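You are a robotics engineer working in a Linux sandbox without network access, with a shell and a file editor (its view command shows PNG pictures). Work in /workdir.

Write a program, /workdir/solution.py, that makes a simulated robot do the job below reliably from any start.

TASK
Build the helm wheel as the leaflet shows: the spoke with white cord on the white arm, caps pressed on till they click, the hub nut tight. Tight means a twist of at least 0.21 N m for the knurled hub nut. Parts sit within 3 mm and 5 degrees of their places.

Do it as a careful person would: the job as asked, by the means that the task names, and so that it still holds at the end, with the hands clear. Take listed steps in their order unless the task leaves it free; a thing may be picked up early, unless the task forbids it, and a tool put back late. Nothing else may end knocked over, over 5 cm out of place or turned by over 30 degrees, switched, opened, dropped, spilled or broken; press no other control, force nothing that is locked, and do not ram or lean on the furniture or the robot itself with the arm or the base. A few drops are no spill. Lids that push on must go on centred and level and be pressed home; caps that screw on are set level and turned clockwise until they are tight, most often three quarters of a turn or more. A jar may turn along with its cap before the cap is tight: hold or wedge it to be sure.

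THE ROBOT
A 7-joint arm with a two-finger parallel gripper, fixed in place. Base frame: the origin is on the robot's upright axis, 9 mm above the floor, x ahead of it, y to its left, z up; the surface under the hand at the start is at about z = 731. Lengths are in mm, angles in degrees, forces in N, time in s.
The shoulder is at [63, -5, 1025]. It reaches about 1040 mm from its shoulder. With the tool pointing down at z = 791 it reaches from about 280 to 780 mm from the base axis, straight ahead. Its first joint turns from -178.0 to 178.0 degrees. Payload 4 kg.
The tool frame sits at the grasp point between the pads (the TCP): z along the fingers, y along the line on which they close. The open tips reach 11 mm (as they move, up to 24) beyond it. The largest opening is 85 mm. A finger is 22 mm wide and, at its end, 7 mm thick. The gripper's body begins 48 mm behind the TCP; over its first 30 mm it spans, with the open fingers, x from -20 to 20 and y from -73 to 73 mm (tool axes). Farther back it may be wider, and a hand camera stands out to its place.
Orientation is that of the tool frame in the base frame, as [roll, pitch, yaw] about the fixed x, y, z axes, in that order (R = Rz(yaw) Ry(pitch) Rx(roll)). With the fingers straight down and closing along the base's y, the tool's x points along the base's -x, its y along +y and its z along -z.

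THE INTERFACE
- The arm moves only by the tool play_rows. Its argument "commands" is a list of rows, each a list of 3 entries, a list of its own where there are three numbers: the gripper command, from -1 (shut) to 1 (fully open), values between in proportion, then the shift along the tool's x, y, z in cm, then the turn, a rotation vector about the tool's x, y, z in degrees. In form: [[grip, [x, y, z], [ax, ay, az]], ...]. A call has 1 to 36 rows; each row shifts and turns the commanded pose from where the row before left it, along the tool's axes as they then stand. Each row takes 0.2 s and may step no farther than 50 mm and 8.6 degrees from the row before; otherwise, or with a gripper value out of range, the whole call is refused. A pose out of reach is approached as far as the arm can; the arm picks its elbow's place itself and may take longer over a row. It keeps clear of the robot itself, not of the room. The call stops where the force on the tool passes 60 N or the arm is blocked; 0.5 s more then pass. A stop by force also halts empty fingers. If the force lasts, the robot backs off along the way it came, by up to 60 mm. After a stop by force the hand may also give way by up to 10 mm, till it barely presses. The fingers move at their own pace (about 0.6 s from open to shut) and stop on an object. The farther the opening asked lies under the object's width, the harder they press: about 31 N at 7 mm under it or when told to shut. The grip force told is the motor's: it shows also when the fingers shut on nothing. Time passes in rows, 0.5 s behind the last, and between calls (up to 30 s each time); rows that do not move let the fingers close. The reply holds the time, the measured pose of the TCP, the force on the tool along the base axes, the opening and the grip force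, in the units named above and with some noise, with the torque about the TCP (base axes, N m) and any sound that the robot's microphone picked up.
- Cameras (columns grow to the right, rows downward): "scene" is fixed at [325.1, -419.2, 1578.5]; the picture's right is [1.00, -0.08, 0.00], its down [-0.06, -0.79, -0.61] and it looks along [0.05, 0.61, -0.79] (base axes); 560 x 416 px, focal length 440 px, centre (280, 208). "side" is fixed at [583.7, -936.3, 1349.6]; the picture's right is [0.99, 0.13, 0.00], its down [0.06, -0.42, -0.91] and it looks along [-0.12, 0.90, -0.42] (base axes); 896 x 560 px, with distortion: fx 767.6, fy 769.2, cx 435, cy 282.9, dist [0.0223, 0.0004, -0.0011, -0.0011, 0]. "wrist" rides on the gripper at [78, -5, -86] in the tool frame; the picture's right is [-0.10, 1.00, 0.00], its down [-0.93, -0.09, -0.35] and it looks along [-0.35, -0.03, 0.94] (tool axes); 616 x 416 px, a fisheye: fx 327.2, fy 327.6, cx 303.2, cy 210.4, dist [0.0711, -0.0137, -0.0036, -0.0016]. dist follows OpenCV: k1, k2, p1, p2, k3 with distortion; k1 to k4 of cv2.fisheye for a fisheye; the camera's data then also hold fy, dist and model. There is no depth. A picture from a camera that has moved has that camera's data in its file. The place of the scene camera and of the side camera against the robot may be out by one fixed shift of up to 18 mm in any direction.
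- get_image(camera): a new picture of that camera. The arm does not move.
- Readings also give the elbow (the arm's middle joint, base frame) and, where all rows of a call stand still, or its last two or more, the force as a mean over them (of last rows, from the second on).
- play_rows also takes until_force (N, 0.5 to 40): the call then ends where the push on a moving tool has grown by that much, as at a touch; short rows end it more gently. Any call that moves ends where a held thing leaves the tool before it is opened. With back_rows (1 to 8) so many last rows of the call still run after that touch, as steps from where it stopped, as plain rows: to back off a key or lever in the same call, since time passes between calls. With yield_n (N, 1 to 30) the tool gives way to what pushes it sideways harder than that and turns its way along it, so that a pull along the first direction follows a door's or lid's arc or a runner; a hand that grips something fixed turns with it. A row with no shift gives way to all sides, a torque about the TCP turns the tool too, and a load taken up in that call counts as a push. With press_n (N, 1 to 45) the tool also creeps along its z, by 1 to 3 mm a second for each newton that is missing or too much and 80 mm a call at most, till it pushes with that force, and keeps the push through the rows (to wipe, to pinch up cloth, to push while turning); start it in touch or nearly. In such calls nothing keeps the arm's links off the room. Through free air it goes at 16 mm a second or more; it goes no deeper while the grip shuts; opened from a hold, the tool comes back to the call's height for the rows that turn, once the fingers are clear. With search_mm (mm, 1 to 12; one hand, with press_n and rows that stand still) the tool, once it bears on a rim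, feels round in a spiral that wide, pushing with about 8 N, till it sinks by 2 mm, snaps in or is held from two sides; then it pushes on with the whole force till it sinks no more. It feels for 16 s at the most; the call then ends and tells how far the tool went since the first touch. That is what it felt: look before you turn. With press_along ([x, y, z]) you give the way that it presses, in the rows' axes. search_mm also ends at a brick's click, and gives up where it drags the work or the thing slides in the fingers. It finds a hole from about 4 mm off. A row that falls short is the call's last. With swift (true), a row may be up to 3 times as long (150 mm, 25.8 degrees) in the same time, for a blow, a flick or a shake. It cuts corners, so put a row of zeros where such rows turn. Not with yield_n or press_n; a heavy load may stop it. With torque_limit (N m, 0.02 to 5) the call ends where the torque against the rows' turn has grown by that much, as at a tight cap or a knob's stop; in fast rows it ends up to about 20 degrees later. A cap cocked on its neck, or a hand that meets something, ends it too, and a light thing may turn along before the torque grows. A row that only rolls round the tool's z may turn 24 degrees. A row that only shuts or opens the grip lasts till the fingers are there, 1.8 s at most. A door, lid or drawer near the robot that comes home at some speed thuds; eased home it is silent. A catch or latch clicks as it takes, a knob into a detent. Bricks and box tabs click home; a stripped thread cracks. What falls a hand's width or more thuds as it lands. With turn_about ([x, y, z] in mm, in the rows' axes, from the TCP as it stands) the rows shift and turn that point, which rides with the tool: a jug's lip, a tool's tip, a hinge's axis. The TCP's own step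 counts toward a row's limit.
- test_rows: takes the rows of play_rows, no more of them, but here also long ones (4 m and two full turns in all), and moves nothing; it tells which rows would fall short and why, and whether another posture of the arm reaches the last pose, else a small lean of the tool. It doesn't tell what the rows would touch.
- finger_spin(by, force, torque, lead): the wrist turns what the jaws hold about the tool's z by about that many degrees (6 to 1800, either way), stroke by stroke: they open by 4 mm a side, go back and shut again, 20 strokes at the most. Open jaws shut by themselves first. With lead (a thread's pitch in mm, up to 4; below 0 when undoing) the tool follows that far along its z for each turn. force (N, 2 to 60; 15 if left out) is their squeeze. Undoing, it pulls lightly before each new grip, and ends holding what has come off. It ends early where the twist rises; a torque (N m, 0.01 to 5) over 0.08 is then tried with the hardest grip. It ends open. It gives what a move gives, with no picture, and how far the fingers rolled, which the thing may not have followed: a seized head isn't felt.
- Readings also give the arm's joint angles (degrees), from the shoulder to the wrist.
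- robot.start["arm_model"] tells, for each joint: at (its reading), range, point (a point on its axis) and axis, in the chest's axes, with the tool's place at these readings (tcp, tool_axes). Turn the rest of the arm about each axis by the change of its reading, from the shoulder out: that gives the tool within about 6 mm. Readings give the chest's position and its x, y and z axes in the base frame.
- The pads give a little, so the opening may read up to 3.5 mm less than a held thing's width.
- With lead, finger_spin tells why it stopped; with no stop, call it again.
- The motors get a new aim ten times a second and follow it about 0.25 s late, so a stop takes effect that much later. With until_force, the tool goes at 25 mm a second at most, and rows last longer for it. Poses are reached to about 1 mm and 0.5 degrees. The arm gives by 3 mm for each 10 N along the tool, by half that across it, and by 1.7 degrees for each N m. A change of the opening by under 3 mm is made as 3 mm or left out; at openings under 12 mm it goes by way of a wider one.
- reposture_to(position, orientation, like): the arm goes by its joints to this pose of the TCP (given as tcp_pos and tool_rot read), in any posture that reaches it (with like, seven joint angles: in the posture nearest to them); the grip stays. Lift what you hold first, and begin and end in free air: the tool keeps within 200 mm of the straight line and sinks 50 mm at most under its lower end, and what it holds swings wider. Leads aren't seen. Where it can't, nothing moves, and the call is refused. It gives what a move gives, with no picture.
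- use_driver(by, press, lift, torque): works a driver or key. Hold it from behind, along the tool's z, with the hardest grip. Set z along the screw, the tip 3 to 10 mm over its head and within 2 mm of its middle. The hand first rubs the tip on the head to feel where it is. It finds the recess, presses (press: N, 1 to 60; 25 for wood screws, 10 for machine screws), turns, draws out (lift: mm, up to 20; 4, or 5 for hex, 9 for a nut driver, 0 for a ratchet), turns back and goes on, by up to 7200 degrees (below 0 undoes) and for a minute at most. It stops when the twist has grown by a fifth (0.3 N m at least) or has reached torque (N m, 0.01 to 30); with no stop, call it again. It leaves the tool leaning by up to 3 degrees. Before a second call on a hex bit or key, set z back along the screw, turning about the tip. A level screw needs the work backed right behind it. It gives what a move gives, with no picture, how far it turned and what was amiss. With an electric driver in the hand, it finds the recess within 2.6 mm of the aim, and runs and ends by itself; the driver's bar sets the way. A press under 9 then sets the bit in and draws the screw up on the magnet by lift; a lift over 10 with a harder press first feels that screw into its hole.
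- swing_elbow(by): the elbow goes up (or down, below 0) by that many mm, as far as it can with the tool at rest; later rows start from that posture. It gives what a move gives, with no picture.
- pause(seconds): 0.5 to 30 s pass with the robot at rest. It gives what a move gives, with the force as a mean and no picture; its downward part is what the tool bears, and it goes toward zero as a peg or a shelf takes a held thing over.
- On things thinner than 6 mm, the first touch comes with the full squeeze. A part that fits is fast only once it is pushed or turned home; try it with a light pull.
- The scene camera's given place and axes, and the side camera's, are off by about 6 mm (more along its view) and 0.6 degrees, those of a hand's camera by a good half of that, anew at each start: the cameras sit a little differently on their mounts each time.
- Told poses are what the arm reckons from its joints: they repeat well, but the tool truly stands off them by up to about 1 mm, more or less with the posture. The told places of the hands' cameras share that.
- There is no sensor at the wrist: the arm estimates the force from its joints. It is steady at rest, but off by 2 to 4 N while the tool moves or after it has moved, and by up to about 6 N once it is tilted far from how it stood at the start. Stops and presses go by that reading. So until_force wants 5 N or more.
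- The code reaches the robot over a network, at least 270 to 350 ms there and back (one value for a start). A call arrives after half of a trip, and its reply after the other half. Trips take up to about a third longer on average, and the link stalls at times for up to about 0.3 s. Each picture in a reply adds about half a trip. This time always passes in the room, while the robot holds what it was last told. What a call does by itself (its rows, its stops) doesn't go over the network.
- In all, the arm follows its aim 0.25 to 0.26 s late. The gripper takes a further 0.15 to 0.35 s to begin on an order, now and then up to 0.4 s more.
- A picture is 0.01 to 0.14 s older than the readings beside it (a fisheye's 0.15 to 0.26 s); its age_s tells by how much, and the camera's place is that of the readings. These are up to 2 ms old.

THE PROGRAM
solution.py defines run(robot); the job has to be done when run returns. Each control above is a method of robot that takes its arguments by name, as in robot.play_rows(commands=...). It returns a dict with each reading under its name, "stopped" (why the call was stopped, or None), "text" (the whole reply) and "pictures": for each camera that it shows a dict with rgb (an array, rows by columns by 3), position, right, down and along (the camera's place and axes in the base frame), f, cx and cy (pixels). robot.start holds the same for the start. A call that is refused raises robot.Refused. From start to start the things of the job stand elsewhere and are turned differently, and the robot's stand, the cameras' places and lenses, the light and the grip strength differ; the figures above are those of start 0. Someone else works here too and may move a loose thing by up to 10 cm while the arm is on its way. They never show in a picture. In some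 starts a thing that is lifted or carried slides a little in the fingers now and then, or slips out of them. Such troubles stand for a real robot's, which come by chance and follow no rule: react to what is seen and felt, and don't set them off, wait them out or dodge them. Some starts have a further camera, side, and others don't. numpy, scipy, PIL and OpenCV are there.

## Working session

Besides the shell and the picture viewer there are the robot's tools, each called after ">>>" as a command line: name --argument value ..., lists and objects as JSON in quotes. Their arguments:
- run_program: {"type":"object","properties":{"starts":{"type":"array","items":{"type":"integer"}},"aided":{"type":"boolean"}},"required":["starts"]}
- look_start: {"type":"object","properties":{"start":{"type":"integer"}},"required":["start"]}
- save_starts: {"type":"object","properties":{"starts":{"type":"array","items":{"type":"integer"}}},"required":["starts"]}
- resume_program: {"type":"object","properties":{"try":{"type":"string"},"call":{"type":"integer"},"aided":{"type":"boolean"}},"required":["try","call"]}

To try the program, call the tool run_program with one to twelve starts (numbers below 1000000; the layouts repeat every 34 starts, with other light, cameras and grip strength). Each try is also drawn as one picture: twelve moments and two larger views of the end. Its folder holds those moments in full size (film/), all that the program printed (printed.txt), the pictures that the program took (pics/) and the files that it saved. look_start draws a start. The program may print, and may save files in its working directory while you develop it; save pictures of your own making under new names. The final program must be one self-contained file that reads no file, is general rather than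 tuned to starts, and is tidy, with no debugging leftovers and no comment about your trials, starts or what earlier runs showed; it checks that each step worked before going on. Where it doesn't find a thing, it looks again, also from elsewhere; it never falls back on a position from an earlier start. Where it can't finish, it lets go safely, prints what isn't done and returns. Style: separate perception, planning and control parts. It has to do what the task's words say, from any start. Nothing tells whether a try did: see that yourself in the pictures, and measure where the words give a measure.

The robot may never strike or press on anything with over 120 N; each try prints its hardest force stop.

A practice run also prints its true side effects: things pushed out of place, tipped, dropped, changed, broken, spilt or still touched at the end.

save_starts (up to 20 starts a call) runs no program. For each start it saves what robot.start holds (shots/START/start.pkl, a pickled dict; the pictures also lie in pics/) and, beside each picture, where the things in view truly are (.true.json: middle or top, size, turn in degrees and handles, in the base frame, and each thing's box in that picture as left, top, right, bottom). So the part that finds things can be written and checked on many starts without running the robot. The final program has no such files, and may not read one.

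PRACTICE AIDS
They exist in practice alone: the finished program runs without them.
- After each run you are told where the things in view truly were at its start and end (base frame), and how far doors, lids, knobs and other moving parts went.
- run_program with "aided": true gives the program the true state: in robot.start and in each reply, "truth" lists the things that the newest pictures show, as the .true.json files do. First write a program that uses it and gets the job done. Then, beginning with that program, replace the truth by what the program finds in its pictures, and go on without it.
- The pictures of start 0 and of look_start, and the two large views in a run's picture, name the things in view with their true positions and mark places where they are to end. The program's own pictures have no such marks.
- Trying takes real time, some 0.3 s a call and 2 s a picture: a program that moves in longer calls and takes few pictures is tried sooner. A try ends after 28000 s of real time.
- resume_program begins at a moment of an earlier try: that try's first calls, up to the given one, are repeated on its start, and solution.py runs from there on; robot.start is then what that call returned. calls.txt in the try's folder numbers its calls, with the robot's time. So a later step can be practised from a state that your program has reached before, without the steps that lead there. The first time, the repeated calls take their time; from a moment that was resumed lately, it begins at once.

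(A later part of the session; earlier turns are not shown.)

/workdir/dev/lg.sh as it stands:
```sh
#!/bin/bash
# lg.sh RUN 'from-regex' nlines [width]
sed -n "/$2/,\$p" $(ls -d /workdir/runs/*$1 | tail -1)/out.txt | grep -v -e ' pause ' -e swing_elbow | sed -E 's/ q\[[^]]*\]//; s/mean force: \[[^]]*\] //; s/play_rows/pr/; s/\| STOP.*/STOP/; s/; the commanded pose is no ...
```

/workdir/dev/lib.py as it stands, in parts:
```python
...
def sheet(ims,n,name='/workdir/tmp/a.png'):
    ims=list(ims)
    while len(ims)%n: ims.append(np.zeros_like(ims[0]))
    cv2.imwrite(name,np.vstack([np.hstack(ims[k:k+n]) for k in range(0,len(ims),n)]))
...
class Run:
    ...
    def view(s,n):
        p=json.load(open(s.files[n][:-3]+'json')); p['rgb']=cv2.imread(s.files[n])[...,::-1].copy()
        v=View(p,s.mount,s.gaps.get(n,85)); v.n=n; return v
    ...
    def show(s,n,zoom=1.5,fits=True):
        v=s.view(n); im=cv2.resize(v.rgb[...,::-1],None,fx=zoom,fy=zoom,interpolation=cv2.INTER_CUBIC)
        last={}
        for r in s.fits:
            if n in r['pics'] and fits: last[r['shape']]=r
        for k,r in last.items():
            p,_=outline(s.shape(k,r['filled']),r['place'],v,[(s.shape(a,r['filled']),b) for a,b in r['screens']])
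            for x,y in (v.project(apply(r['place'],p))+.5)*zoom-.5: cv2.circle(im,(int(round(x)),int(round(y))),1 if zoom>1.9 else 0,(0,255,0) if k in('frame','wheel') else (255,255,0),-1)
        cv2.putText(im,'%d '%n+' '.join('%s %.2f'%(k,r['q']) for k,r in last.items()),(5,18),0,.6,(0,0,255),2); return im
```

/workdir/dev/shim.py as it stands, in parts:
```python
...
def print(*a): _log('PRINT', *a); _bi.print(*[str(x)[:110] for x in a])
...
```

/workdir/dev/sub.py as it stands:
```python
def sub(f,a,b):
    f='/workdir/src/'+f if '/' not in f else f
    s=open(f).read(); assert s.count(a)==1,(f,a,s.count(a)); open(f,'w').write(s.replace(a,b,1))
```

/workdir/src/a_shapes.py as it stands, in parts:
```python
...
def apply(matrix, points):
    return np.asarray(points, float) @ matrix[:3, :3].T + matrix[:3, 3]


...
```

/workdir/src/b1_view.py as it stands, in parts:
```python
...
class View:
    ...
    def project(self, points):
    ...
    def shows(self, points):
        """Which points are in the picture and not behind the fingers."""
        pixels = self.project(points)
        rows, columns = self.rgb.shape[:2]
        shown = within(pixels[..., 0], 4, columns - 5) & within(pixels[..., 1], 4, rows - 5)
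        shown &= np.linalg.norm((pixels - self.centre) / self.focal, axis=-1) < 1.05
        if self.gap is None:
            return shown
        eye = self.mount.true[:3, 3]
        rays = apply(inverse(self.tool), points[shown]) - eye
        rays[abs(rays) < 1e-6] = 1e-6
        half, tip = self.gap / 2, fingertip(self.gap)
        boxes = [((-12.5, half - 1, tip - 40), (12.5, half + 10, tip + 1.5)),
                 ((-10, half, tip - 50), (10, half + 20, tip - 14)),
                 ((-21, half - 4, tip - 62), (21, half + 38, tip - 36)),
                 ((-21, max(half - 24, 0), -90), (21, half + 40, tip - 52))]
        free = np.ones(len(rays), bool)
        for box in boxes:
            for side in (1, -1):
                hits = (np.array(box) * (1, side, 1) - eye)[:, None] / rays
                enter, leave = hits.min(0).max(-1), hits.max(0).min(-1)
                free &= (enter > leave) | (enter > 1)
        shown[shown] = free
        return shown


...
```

View /workdir/tmp/a.png

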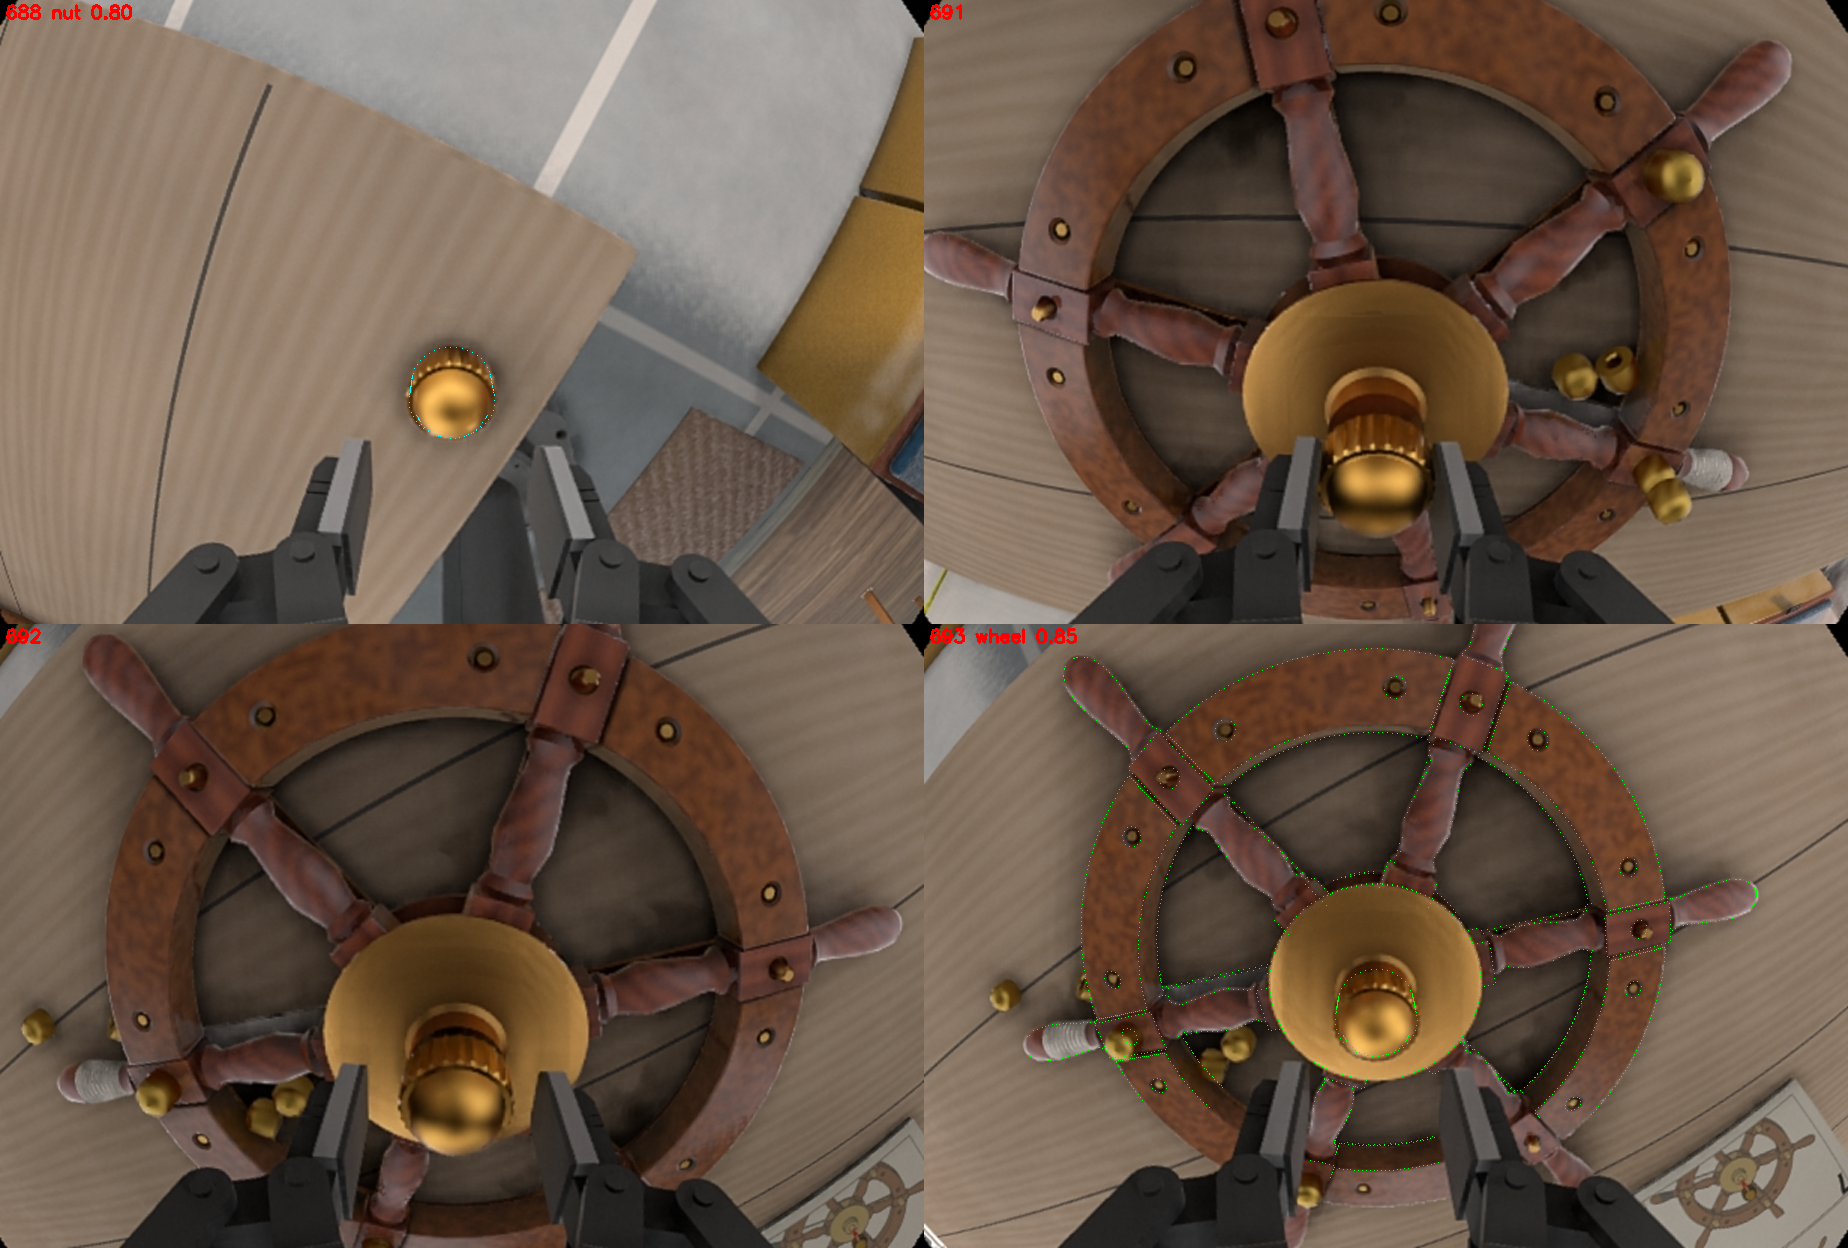

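```bash
cd /workdir && for s in 0 1; do grep -B2 -A6 'left the tool.*STOP' runs/009_start$s/out.txt | grep -e STOP -e PIC -e '== se' | sed -E 's/ q\[[^]]*\]//; s/F\[.*gap/gap/' | cut -c1-170; done; echo; dev/lg.sh 009_start0 '== fill spoke 5' 22 200 | grep -v 'g=85'; echo;  for s in 0 1 3 9 22; do echo S$s; grep -A14 '== seat' runs/009_start$s/out.txt | grep -e '== seat' -e until_force | sed -E 's/.*\| t[0-9.]* \[[^ ]* [^ ]* ([^]]*)\].*gf[^ ]* q\[[^]]*\] *(stopped in row [0-9]*)?.*/\1 \2;/; s/== seat //; s/\(.*//; s/stopped in row /r/; s/ piece//' | tr '\n' ' '; echo; done
```

```text
== seat spoke 1 (213s)
#115 play_rows n=36 g=0 d=[-315.7 -50.1 -4.3] | t247.3 [309.7 579.1 809.9] [179.9 -0.1 150.1] gap0.0 gf22.3 stopped in row 17: the held thing left the tool; the commanded
#118 PIC 30
== seat cap 1 (1339s)
#635 play_rows n=18 g=0 d=[246.9 -64.1 -4.8] | t1283.4 [436.5 265.6 797.2] [-179.6 0.1 81.9] gap0.0 gf24.9 stopped in row 15: the held thing left the tool; the commanded 
#638 PIC 154
== set_down spoke*@296,740/54 s0.72 king spoke (246s)
#134 play_rows n=23 g=0 d=[-64.9 -6.9 0.1] | t301.1 [246.8 670.8 860.5] [179.9 -0.2 54.5] gap0.0 gf26.9 stopped in row 4: the held thing left the tool; the commanded pose
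#137 PIC 40
== seat spoke 4 (833s)
#478 play_rows n=36 g=0 d=[-71.5 -138.4 -75.0] | t997.7 [682.0 316.7 876.7] [179.9 -0.1 -30.8] gap0.0 gf23.5 stopped in row 8: the held thing left the tool; the commanded
#481 PIC 132
#558 play_rows n=3 g=0 d=[0.0 0.0 -35.0] | t1162.2 [115.2 333.5 801.3] [179.7 -0.2 136.5] gap0.0 gf24.2 stopped in row 3: the held thing left the tool; the commanded pose
#561 PIC 153

== fill spoke 5 (518s)
== pick grasp(spoke@321,779/-174 s0.74 sq=0 cost=91 open=36 polar=[812.  71. 766.  10. -22. -65.]) (518s)
#261 pr n=22 g=36 d=[174.5 -356.6 81.7] | t540.9 [323.0 749.7 806.5] [-156.2 0.2 6.3] F[-0.9 1.1 0.2] M[-0.55 0.01 -0.22] gap36.4 gf0.0 
#263 PIC 65
   fit spoke pic 65 q 0.87 n 245 [-0.11 -0.63 -0.    0.   -0.   -0.24] 0.0s
#264 pr n=2 g=36 d=[0.0 -0.6 15.3] | t543.9 [322.5 756.9 792.8] [-156.2 0.1 5.9] F[-0.5 1.3 0.6] M[-0.27 -0.24 0.04] gap36.4 gf0.0 
#265 pr until_force=8.0 n=6 g=36 d=[0.0 0.1 30.0] | t545.9 [321.8 768.1 765.3] [-156.2 0.1 5.9] F[-1.8 0.3 1.1] M[-0.21 -0.26 -0.07] gap36.4 gf0.0 
#266 pr n=1 g=0 d=[0.0 0.0 0.0] | t547.6 [322.4 770.0 772.1] [-155.7 -0.1 5.9] F[-0.2 -0.2 5.6] M[-0.21 -0.11 -0.11] gap0.0 gf22.5 
== SETBACK in pick the fingers missed the spoke
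PRINT spoke 5: the fingers missed the spoke
#268 PIC 66
#269 pr n=1 g=50 d=[0.0 0.0 0.0] | t551.3 [322.3 769.8 772.0] [-155.7 -0.1 5.9] F[0.0 0.8 0.0] M[-0.22 -0.06 -0.11] gap49.7 gf0.0 
#270 pr n=4 g=50 d=[0.0 -20.4 -45.7] | t552.9 [321.1 768.6 815.8] [-156.2 0.0 5.8] F[-1.3 0.2 0.5] M[-0.2 -0.27 -0.16] gap50.0 gf0.1 
== survey (531s)
#273 PIC 67
#277 PIC 68
#280 PIC 69
#283 PIC 70

S0
king spoke  763.9 r12; spoke 1  spoke 1  764.2 r12; spoke 2  763.4 r12; spoke 3  764.4 ; spoke 4  763.4 r12; spoke 5  764.9 r12; rim 1  767.0 ; rim 2  761.4 ; rim 3  764.5 ; rim 4  765.8 ; rim 5  770.2 ; rim 6  767.2 ; cap 1  781.5 r5; cap 1  cap 1  
S1
spoke 1  769.7 ; spoke 2  770.2 r12; spoke 3  770.4 ; spoke 4  spoke 4  769.3 r12; spoke 5  770.6 r12; rim 1  768.2 ; rim 2  789.2 r4; rim 3  772.0 ; rim 4  772.4 ; rim 5  777.3 ; rim 6  769.6 ; cap 1  791.7 ; cap 1  801.9 r4; cap 1  
S3
king spoke  766.7 r12; spoke 1  767.7 ; spoke 2  792.4 r5; spoke 3  767.5 ; spoke 4  767.7 r12; spoke 5  769.1 r12; rim 1  767.7 ; rim 2  766.9 ; rim 3  766.3 ; rim 4  779.6 r8; rim 5  769.3 ; rim 6  770.5 ; cap 1  785.5 ; cap 1  799.9 r3; cap 1  799.8 r4; cap 1  798.2 r3; cap 1  799.1 r3; cap 1  798.6 r4; hub plate  792.1 r13; hub nut  811.6 r7; 
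S9
spoke 1  764.5 ; spoke 2  764.5 r12; spoke 3  762.8 ; spoke 4  762.9 r12; spoke 5  763.8 r12; rim 2  764.0 ; rim 3  764.6 ; rim 4  763.5 ; rim 5  767.8 ; rim 6  763.6 ; cap 1  
S22
king spoke  776.0 ; spoke 1  775.4 ; spoke 2  775.9 ; spoke 3  776.3 r12; spoke 4  777.7 ; spoke 5  775.3 r12; rim 1  775.2 ; rim 2  778.5 r9; rim 3  777.0 ; rim 4  776.7 r9; rim 5  776.0 ; rim 6  778.1 ; cap 1  797.9 r5; cap 1  809.5 r3; cap 1  807.4 r3; cap 1  809.3 r3; cap 1  807.9 r3; cap 2  795.6 r5; hub plate  798.9 r13; hub nut  819.1 r6; 
```

```bash
cd /workdir && cat > tmp/v.py <<'E'
exec(open('/workdir/dev/lib.py').read())
A=Run('009_start0'); B=Run('009_start1')
sheet([A.show(30,1,0),A.show(154,1,0),A.show(66,1,0),B.show(40,1,0),B.show(132,1,0),B.show(153,1,0)],3)
for R,n,p in ((A,30,(310,579)),(A,154,(436,265)),(B,40,(290,731)),(B,132,(700,301)),(B,153,(110,335))):
    for t in R.truth[n]:
        if np.hypot(t['centre'][0]-p[0],t['centre'][1]-p[1])<110: print(n,{k:v for k,v in t.items() if k!='box'})
print([t for t in Run('009_start22').truth[688]])
print([t for t in Run('009_start22').truth[693] if t['name'] not in('spoke','rim piece')])
E
python3 tmp/v.py
```

```text
30 {'name': 'spoke', 'centre': [278.0, 600.0, 741.0], 'size': [178.0, 20.0, 20.0], 'yaw': -35.0, 'tilt': 0, 'foot_top_z': [731.0, 751.0]}
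154 {'name': 'king spoke', 'centre': [433.0, 319.0, 745.0], 'size': [178.0, 20.0, 20.0], 'yaw': -41.0, 'tilt': 0, 'foot_top_z': [735.0, 755.0]}
154 {'name': 'spoke', 'centre': [328.0, 282.0, 745.0], 'size': [178.0, 20.0, 20.0], 'yaw': -101.0, 'tilt': 0, 'foot_top_z': [735.0, 755.0]}
154 {'name': 'rim piece', 'centre': [388.0, 281.0, 745.0], 'size': [117.0, 39.0, 20.0], 'yaw': -161.0, 'tilt': 0, 'foot_top_z': [735.0, 755.0]}
154 {'name': 'rim piece', 'centre': [463.0, 369.0, 745.0], 'size': [117.0, 39.0, 20.0], 'yaw': -100.0, 'tilt': 0, 'foot_top_z': [735.0, 755.0]}
154 {'name': 'pin cap', 'centre': [441.0, 313.0, 763.0], 'size': [16.0, 16.0, 14.0], 'yaw': -18.0, 'tilt': 0, 'foot_top_z': [756.0, 771.0]}
40 {'name': 'king spoke', 'centre': [263.0, 729.0, 748.0], 'size': [178.0, 20.0, 20.0], 'yaw': 27.0, 'tilt': 90, 'foot_top_z': [738.0, 758.0]}
132 {'name': 'spoke', 'centre': [679.0, 297.0, 748.0], 'size': [178.0, 20.0, 20.0], 'yaw': 152.0, 'tilt': 0, 'foot_top_z': [738.0, 758.0]}
153 {'name': 'spoke', 'centre': [111.0, 342.0, 748.0], 'size': [178.0, 20.0, 20.0], 'yaw': -36.0, 'tilt': 0, 'foot_top_z': [738.0, 758.0]}
[{'name': 'wheel frame', 'centre': [524.0, 65.0, 770.0], 'size': [267.0, 263.0, 54.0], 'yaw': -99.0, 'tilt': 0, 'foot_top_z': [743.0, 797.0]}, {'name': 'king spoke', 'centre': [506.0, -45.0, 757.0], 'size': [178.0, 20.0, 20.0], 'yaw': -99.0, 'tilt': 0, 'foot_top_z': [747.0, 767.0]}, {'name': 'spoke', 'centre': [541.0, 175.0, 757.0], 'size': [178.0, 20.0, 20.0], 'yaw': 81.0, 'tilt': 0, 'foot_top_z': [747.0, 767.0]}, {'name': 'spoke', 'centre': [437.0, 135.0, 757.0], 'size': [178.0, 20.0, 20.0], 'yaw': 141.0, 'tilt': 0, 'foot_top_z': [747.0, 767.0]}, {'name': 'spoke', 'centre': [628.0, 105.0, 757.0], 'size': [178.0, 20.0, 20.0], 'yaw': 21.0, 'tilt': 0, 'foot_top_z':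 [747.0, 767.0]}, {'name': 'spoke', 'centre': [611.0, -5.0, 757.0], 'size': [178.0, 20.0, 20.0], 'yaw': -39.0, 'tilt': 0, 'foot_top_z': [747.0, 767.0]}, {'name': 'spoke', 'centre': [420.0, 25.0, 757.0], 'size': [178.0, 20.0, 20.0], 'yaw': -159.0, 'tilt': 0, 'foot_top_z': [747.0, 767.0]}, {'name': 'rim piece', 'centre': [639.0, 47.0, 757.0], 'size': [117.0, 39.0, 20.0], 'yaw': -99.0, 'tilt': 0, 'foot_top_z': [747.0, 767.0]}, {'name': 'rim piece', 'centre': [409.0, 83.0, 757.0], 'size': [117.0, 39.0, 20.0], 'yaw': 82.0, 'tilt': 0, 'foot_top_z': [747.0, 767.0]}, {'name': 'rim piece', 'centre': [482.0, 174.0, 757.0], 'size': [117.0, 39.0, 20.0], 'yaw': 21.0, 'tilt': 0, 'foot_top_z': [747.0, 767.0]}, {'name': 'rim piece', 'centre': [451.0, -26.0, 757.0], 'size': [117.0, 39.0, 20.0], 'yaw': 141.0, 'tilt': 0, 'foot_top_z': [747.0, 767.0]}, {'name': 'rim piece', 'centre': [597.0, 156.0, 757.0], 'size': [117.0, 39.0, 20.0], 'yaw': -38.0, 'tilt': 0, 'foot_top_z': [747.0, 767.0]}, {'name': 'rim piece', 'centre': [566.0, -44.0, 757.0], 'size': [117.0, 39.0, 20.0], 'yaw': -159.0, 'tilt': 0, 'foot_top_z': [747.0, 767.0]}, {'name': 'hub plate', 'centre': [524.0, 65.0, 775.0], 'size': [90.0, 90.0, 16.0], 'yaw': -73.0, 'tilt': 0, 'foot_top_z': [767.0, 783.0]}, {'name': 'pin cap', 'centre': [540.0, -32.0, 751.0], 'size': [16.0, 16.0, 14.0], 'yaw': 138.0, 'tilt': 90, 'foot_top_z': [741.0, 760.0]}, {'name': 'pin cap', 'centre': [505.0, -55.0, 774.0], 'size': [16.0, 16.0, 14.0], 'yaw': 45.0, 'tilt': 0, 'foot_top_z': [767.0, 781.0]}]
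[{'name': 'wheel frame', 'centre': [524.0, 65.0, 770.0], 'size': [267.0, 263.0, 54.0], 'yaw': -99.0, 'tilt': 0, 'foot_top_z': [743.0, 797.0]}, {'name': 'king spoke', 'centre': [506.0, -45.0, 757.0], 'size': [178.0, 20.0, 20.0], 'yaw': -99.0, 'tilt': 0, 'foot_top_z': [747.0, 767.0]}, {'name': 'hub plate', 'centre': [524.0, 65.0, 775.0], 'size': [90.0, 90.0, 16.0], 'yaw': -73.0, 'tilt': 0, 'foot_top_z': [767.0, 783.0]}, {'name': 'pin cap', 'centre': [540.0, -32.0, 751.0], 'size': [16.0, 16.0, 14.0], 'yaw': 138.0, 'tilt': 90, 'foot_top_z': [741.0, 760.0]}, {'name': 'pin cap', 'centre': [505.0, -55.0, 774.0], 'size': [16.0, 16.0, 14.0], 'yaw': 45.0, 'tilt': 0, 'foot_top_z': [767.0, 781.0]}]
```

View /workdir/tmp/a.png

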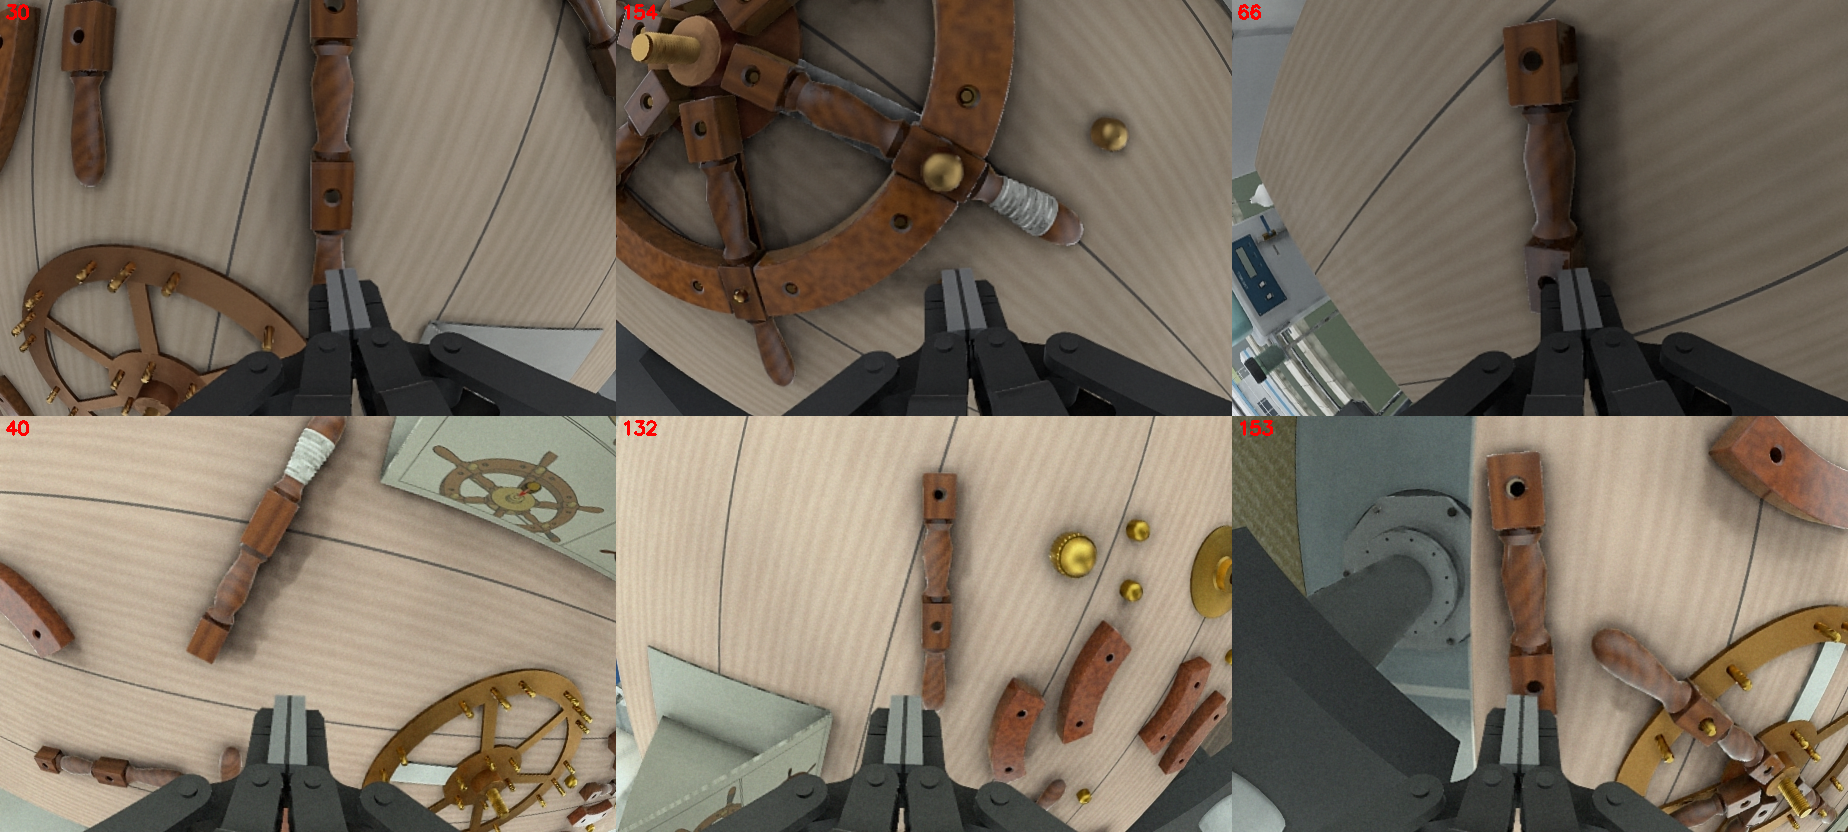

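```bash
cd /workdir && for s in 0 1 3; do dev/lg.sh 009_start$s '== seat cap 1' 18 200 | grep -e until -e press_n -e fit | sed -E 's/n=[0-9]* g=0 //; s/M\[[^]]*\]//'; done; dev/lg.sh 009_start3 '== seat spoke 2' 12 150 | grep fit;  dev/lg.sh 009_start3 '== seat rim piece 4' 12 150 | grep fit; dev/lg.sh 009_start1 '== seat rim piece 2' 12 150 | grep fit; dev/lg.sh 009_start1 '== seat rim piece 5' 12 150 | grep fit
```

```text
   fit cap pic 134 q 0.82 n 28 [ 0.05 -0.   -0.01  0.   -0.08  0.  ] 0.0s
   fit wheel pic 134 q 0.81 n 1390 [ 0.04 -0.56 -1.03 -0.01 -0.24 -0.5 ] 0.1s
   fit cap pic 135 q 0.86 n 28 [-0.02 -0.14  0.    0.   -0.05  0.  ] 0.0s
   fit wheel pic 135 q 0.80 n 1332 [-0.06 -0.51 -1.   -0.08 -0.29 -0.46] 0.1s
#567 pr until_force=8.0 d=[0.2 0.1 14.0] | t1149.3 [440.5 311.1 781.5] [-179.7 0.3 94.3] F[0.4 0.9 1.4]  gap15.7 gf30.9 stopped in row 5: force was asked; the commanded pose 
#571 pr press_n=10 d=[0.0 0.0 0.0] | t1154.2 [440.8 311.1 781.3] [-179.8 0.2 94.3] F[-1.9 -0.5 10.4]  gap15.7 gf31.2 
#572 pr press_n=20 d=[0.0 0.0 0.0] | t1155.8 [440.7 311.3 779.1] [179.9 0.3 94.3] F[-2.6 -1.7 18.5]  gap15.7 gf31.0 
#573 pr press_n=30 d=[0.0 0.0 0.0] | t1157.5 [440.8 311.3 779.1] [180.0 0.2 94.3] F[-5.3 -4.0 29.4]  gap15.7 gf30.5 
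#574 pr press_n=45 d=[0.0 0.0 0.0] | t1159.1 [440.8 311.3 779.0] [180.0 0.2 94.3] F[-9.2 -7.6 46.0]  gap15.7 gf30.7 
   fit cap pic 205 q 0.97 n 40 [-0.89 -0.44 -0.04  0.    0.22 -0.  ] 0.0s
   fit wheel pic 205 q 0.81 n 1322 [ 0.01  1.21 -1.16 -0.6  -0.33 -0.22] 0.3s
   fit cap pic 206 q 0.96 n 48 [ 0.03 -0.19 -0.    0.   -0.06 -0.  ] 0.0s
   fit wheel pic 206 q 0.81 n 1268 [-0.05  1.58 -1.25 -0.5  -0.39 -0.28] 0.1s
#795 pr until_force=8.0 d=[0.0 0.2 14.0] | t1596.0 [235.4 504.3 791.7] [-179.4 -0.2 -3.2] F[-2.8 -1.0 7.1]  gap16.1 gf32.8 
#799 pr press_n=10 d=[0.0 0.0 0.0] | t1600.7 [235.4 504.3 791.6] [-179.4 -0.2 -3.2] F[-3.3 -2.1 10.7]  gap16.1 gf33.1 
#800 pr press_n=20 d=[0.0 0.0 0.0] | t1602.3 [235.1 504.1 790.5] [-179.3 -0.2 -3.2] F[-3.6 -6.0 20.2]  gap16.1 gf33.0 heard: snap 
#801 pr press_n=30 d=[0.0 0.0 0.0] | t1604.0 [235.8 504.2 786.6] [-179.3 -0.1 -3.2] F[-5.5 -7.0 27.6]  gap16.1 gf33.0 
#802 pr press_n=45 d=[0.0 0.0 0.0] | t1605.6 [235.9 504.2 786.5] [-179.5 0.1 -3.2] F[-7.1 -11.6 45.5]  gap16.1 gf32.6 
   fit cap pic 102 q 0.93 n 30 [ 0.52 -0.11  0.01  0.   -0.03 -0.  ] 0.0s
   fit wheel pic 102 q 0.80 n 1050 [ 1.19  0.25 -0.3   0.4  -0.48 -0.36] 0.1s
   fit cap pic 103 q 0.90 n 29 [-0.13  0.   -0.12  0.    0.25  0.  ] 0.0s
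   fit wheel pic 103 q 0.77 n 982 [ 1.14 -0.01 -0.19  0.44 -0.47 -0.36] 0.1s
#438 pr until_force=8.0 d=[0.0 -0.1 14.0] | t860.7 [474.7 309.6 785.5] [179.6 -0.5 67.9] F[-0.9 -1.4 6.0]  gap15.8 gf37.8 
#442 pr press_n=10 d=[0.0 0.0 0.0] | t865.5 [475.2 309.9 785.4] [179.4 -0.6 67.9] F[-0.8 -1.9 9.3]  gap15.8 gf38.4 
#443 pr press_n=20 d=[0.0 0.0 0.0] | t867.2 [474.7 310.1 783.6] [179.4 -0.6 67.9] F[-3.1 -4.6 19.0]  gap15.8 gf37.9 heard: snap 
#444 pr press_n=30 d=[0.0 0.0 0.0] | t868.8 [475.0 310.6 782.3] [179.6 -0.4 68.3] F[-5.6 -7.9 29.1]  gap15.5 gf37.7 
#445 pr press_n=45 d=[0.0 0.0 0.0] | t870.4 [475.1 310.6 782.2] [179.7 -0.4 68.3] F[-10.0 -11.4 45.5]  gap15.5 gf37.8 
   fit spoke pic 50 q 0.93 n 68 [-0.82 -0.14 -0.32 -0.01  1.52  0.  ] 0.0s
   fit wheel pic 50 q 0.97 n 203 [ 0.48  0.08 -0.05 -0.03  0.03 -0.41] 0.0s
   fit spoke pic 51 q 0.95 n 79 [-0.13 -0.09 -0.27 -0.02 -0.55  0.04] 0.0s
   fit wheel pic 51 q 0.95 n 185 [ 0.47  0.36  0.15 -0.04  0.   -0.36] 0.0s
   fit rim pic 86 q 0.91 n 76 [-0.01  0.03 -3.6   0.05 -1.22  0.36] 0.0s
   fit wheel pic 86 q 0.74 n 624 [ 1.52 -0.07 -0.82 -0.18  0.07 -0.28] 0.1s
   fit rim pic 87 q 0.68 n 105 [ 0.17  0.04 -1.93 -0.06 -2.93  0.07] 0.0s
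   fit wheel pic 87 q 0.76 n 642 [ 1.47 -0.24 -1.02 -0.12  0.   -0.27] 0.1s
   fit rim pic 179 q 0.91 n 105 [ 1.8   0.67 -1.48 -0.12 -3.49 -0.38] 0.0s
   fit wheel pic 179 q 0.89 n 700 [ 0.4   1.33  0.2  -0.29  0.16 -0.14] 0.1s
   fit rim pic 180 q 0.88 n 108 [-0.21  0.1   0.34  0.09  0.04 -0.15] 0.0s
   fit wheel pic 180 q 0.89 n 706 [ 0.36  1.12  0.13 -0.39  0.16 -0.23] 0.1s
   fit rim pic 194 q 0.86 n 117 [-2.25 -0.11 -6.75  0.13  0.85  0.32] 0.0s
   fit wheel pic 194 q 0.87 n 1206 [-0.13  1.09 -1.18 -0.21  0.36 -0.21] 0.2s
   fit rim pic 195 q 0.87 n 115 [-0.09 -0.11  0.32  0.07  0.46  0.15] 0.0s
   fit wheel pic 195 q 0.86 n 1247 [-0.28  1.   -1.17 -0.17  0.29 -0.21] 0.1s
```

```bash
cd /workdir && for s in 0 1 22; do echo S$s; grep -A9 '== seat' runs/009_start$s/out.txt | grep -e 'fit spoke' -e 'fit rim' | awk '{k=$4} k!=p+1{print} {p=k}' | cut -c7-90; done; cat > tmp/v.py <<'E'
exec(open('/workdir/dev/lib.py').read())
A=Run('009_start3'); B=Run('009_start1')
sheet([A.show(51,1.5),A.show(87,1.5),B.show(179,1.5),B.show(194,1.5)],2)
E
sed -i 's/1 if zoom>1.9 else 0,(0,255,0) if k/1 if zoom>1.9 or k not in("frame","wheel") else 0,(0,255,0) if k/' dev/lib.py; python3 tmp/v.py
```

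```text
S0
 spoke pic 25 q 0.94 n 121 [ 0.44  0.23  1.13 -0.05 -2.61  0.31] 0.0s
 spoke pic 46 q 0.84 n 116 [ 0.31  0.19  1.22  0.1  -1.88  0.07] 0.0s
 spoke pic 51 q 0.90 n 116 [ 0.55  0.12  1.26  0.09 -1.88 -0.01] 0.0s
 spoke pic 56 q 0.92 n 77 [-0.66 -0.22 -1.74  0.01 -0.72 -0.24] 0.0s
 spoke pic 61 q 0.96 n 120 [-0.1   0.17  1.27  0.01 -1.63  0.29] 0.0s
 spoke pic 99 q 0.91 n 121 [ 0.04  0.2   1.11  0.02 -1.04  0.21] 0.0s
 rim pic 104 q 0.91 n 103 [-0.22  0.38 -5.82 -0.12  3.35 -0.07] 0.0s
 rim pic 109 q 0.80 n 91 [-1.2   0.36 -1.85 -0.04 -2.78  0.56] 0.0s
 rim pic 114 q 0.86 n 102 [ 0.78  0.42 -6.04 -0.04  0.18  0.05] 0.0s
 rim pic 119 q 0.73 n 98 [-0.94 -0.03 -3.21 -0.01 -0.22  0.1 ] 0.0s
 rim pic 124 q 0.77 n 100 [-1.34  0.   -7.37 -0.01 -0.69  0.43] 0.0s
 rim pic 129 q 0.86 n 102 [-0.88 -0.13 -6.48  0.01 -4.22 -0.11] 0.0s
S1
 spoke pic 116 q 0.91 n 103 [-0.57 -0.57 -0.39  0.03 -0.33 -0.07] 0.0s
 spoke pic 121 q 0.88 n 135 [-0.94  0.48  1.55 -0.03 -0.97 -0.03] 0.0s
 spoke pic 127 q 0.91 n 101 [-1.17 -0.62 -0.66  0.06  0.39 -0.14] 0.0s
 spoke pic 148 q 0.84 n 134 [-0.    0.47  0.92 -0.04 -0.08  0.3 ] 0.0s
 spoke pic 169 q 0.86 n 140 [-0.35  0.57  1.11 -0.11 -0.87  0.01] 0.0s
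 rim pic 174 q 0.89 n 110 [-1.79 -0.44 -2.42  0.21  0.89  0.68] 0.0s
 rim pic 179 q 0.91 n 105 [ 1.8   0.67 -1.48 -0.12 -3.49 -0.38] 0.0s
 rim pic 184 q 0.86 n 105 [ 1.38  0.35 -1.38 -0.03 -3.12 -0.12] 0.0s
 rim pic 189 q 0.91 n 112 [-1.82 -0.21 -4.06  0.08 -0.8  -0.5 ] 0.0s
 rim pic 194 q 0.86 n 117 [-2.25 -0.11 -6.75  0.13  0.85  0.32] 0.0s
 rim pic 200 q 0.87 n 105 [ 0.95  0.5  -3.38 -0.18 -1.   -0.16] 0.0s
S22
 spoke pic 25 q 0.76 n 95 [-0.78 -0.23 -0.93  0.06  1.07  0.06] 0.0s
 spoke pic 30 q 0.90 n 91 [-0.27 -0.25 -0.81  0.01  0.47 -0.1 ] 0.0s
 spoke pic 35 q 0.97 n 96 [-0.28 -0.35 -1.47  0.04 -0.4  -0.04] 0.0s
 spoke pic 40 q 0.92 n 131 [-0.66  0.27  0.87 -0.01 -0.61  0.01] 0.0s
 spoke pic 45 q 0.92 n 90 [-0.59 -0.29  0.46  0.04  2.96  0.  ] 0.0s
 spoke pic 50 q 0.94 n 127 [-0.23  0.32  1.13  0.   -1.18  0.1 ] 0.0s
 rim pic 55 q 0.81 n 104 [ 1.28  0.33 -1.76  0.02 -4.02 -0.16] 0.0s
 rim pic 60 q 0.83 n 106 [ 1.19  0.28 -1.21 -0.07 -3.93 -0.07] 0.0s
 rim pic 65 q 0.78 n 105 [-0.5  -0.07 -2.03 -0.04  0.3  -0.69] 0.0s
 rim pic 70 q 0.85 n 103 [-0.91 -0.1  -0.69 -0.04  3.4  -0.52] 0.0s
 rim pic 75 q 0.85 n 102 [-0.63 -0.14 -0.5  -0.02  3.75 -0.56] 0.0s
 rim pic 80 q 0.87 n 105 [ 1.54  0.36 -1.57 -0.08 -4.47  0.06] 0.0s
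```

View /workdir/tmp/a.png

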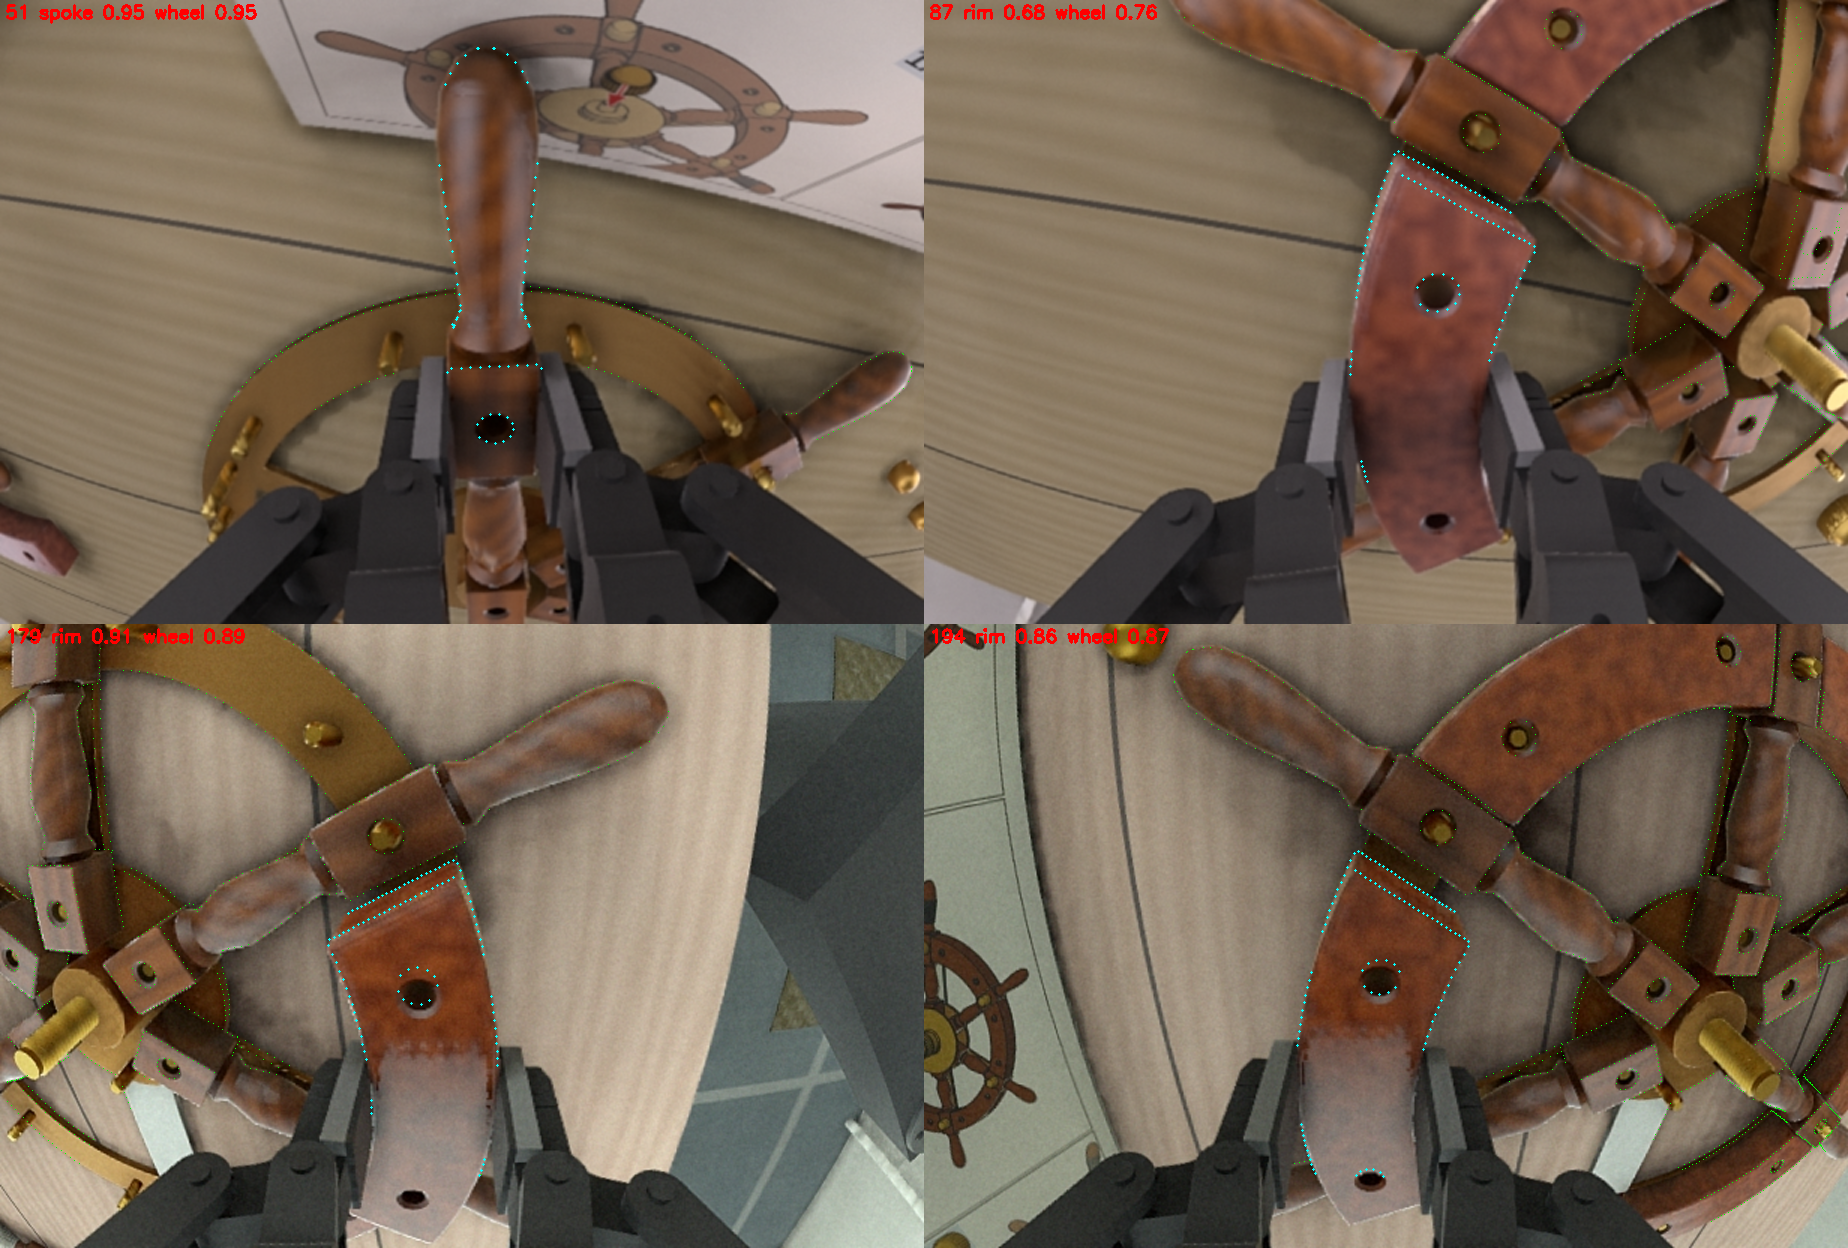

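```bash
cd /workdir && python3 - <<'E'
exec(open('dev/sub.py').read())
sub('b1_view.py','''        boxes = [((-12.5, half - 1, tip - 40), (12.5, half + 10, tip + 1.5)),
                 ((-10, half, tip - 50), (10, half + 20, tip - 14)),
                 ((-21, half - 4, tip - 62), (21, half + 38, tip - 36)),
                 ((-21, max(half - 24, 0), -90), (21, half + 40, tip - 52))]
''','''        boxes = [((-12, half - 0.7, tip - 39), (12, half + 9, tip + 1)),
                 ((-9, half, tip - 50), (9, half + 12, tip - 14)),
                 ((-21, half - 1.5, tip - 62), (21, half + 20, tip - 37)),
                 ((-21, min(half - 2, half / 2 + 3), -90), (21, half + 40, tip - 46))]
''')
E
cat > tmp/v.py <<'E'
exec(open('/workdir/dev/lib.py').read())
A=Run('009_start3'); B=Run('009_start1'); C=Run('009_start22')
def m(R,n,gap=None):
    v=R.view(n); v.gap=v.gap if gap is None else gap
    x,y=np.meshgrid(np.arange(-110,40,1.7),np.arange(-160,160,1.7)); P=apply(v.tool,np.stack([x,y,x*0+30],-1).reshape(-1,3))
    im=cv2.resize(((v.rgb[...,::-1]/255.)**.6*255).astype(np.uint8),None,fx=2,fy=2)
    for a,b in ((v.project(P[~v.shows(P)])+.5)*2).astype(int): cv2.circle(im,(int(a),int(b)),0,(0,255,0),-1)
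    return im[480:,340:1000] if v.gap<60 else im[480:,140:800]
def z(R,n,c):
    v=R.view(n); return cv2.resize(((v.rgb[c[1]-44:c[1]+44,c[0]-82:c[0]+83,::-1]/255.)**.6*255).astype(np.uint8),None,fx=4,fy=4,interpolation=cv2.INTER_CUBIC)
sheet([m(A,51),m(A,87),m(C,85),m(C,688),m(C,3),m(B,132,0),z(A,87,(355,150)),z(B,179,(270,190)),z(C,60,(270,190))],3)
E
python3 tmp/v.py
```

```text
(no output)
```

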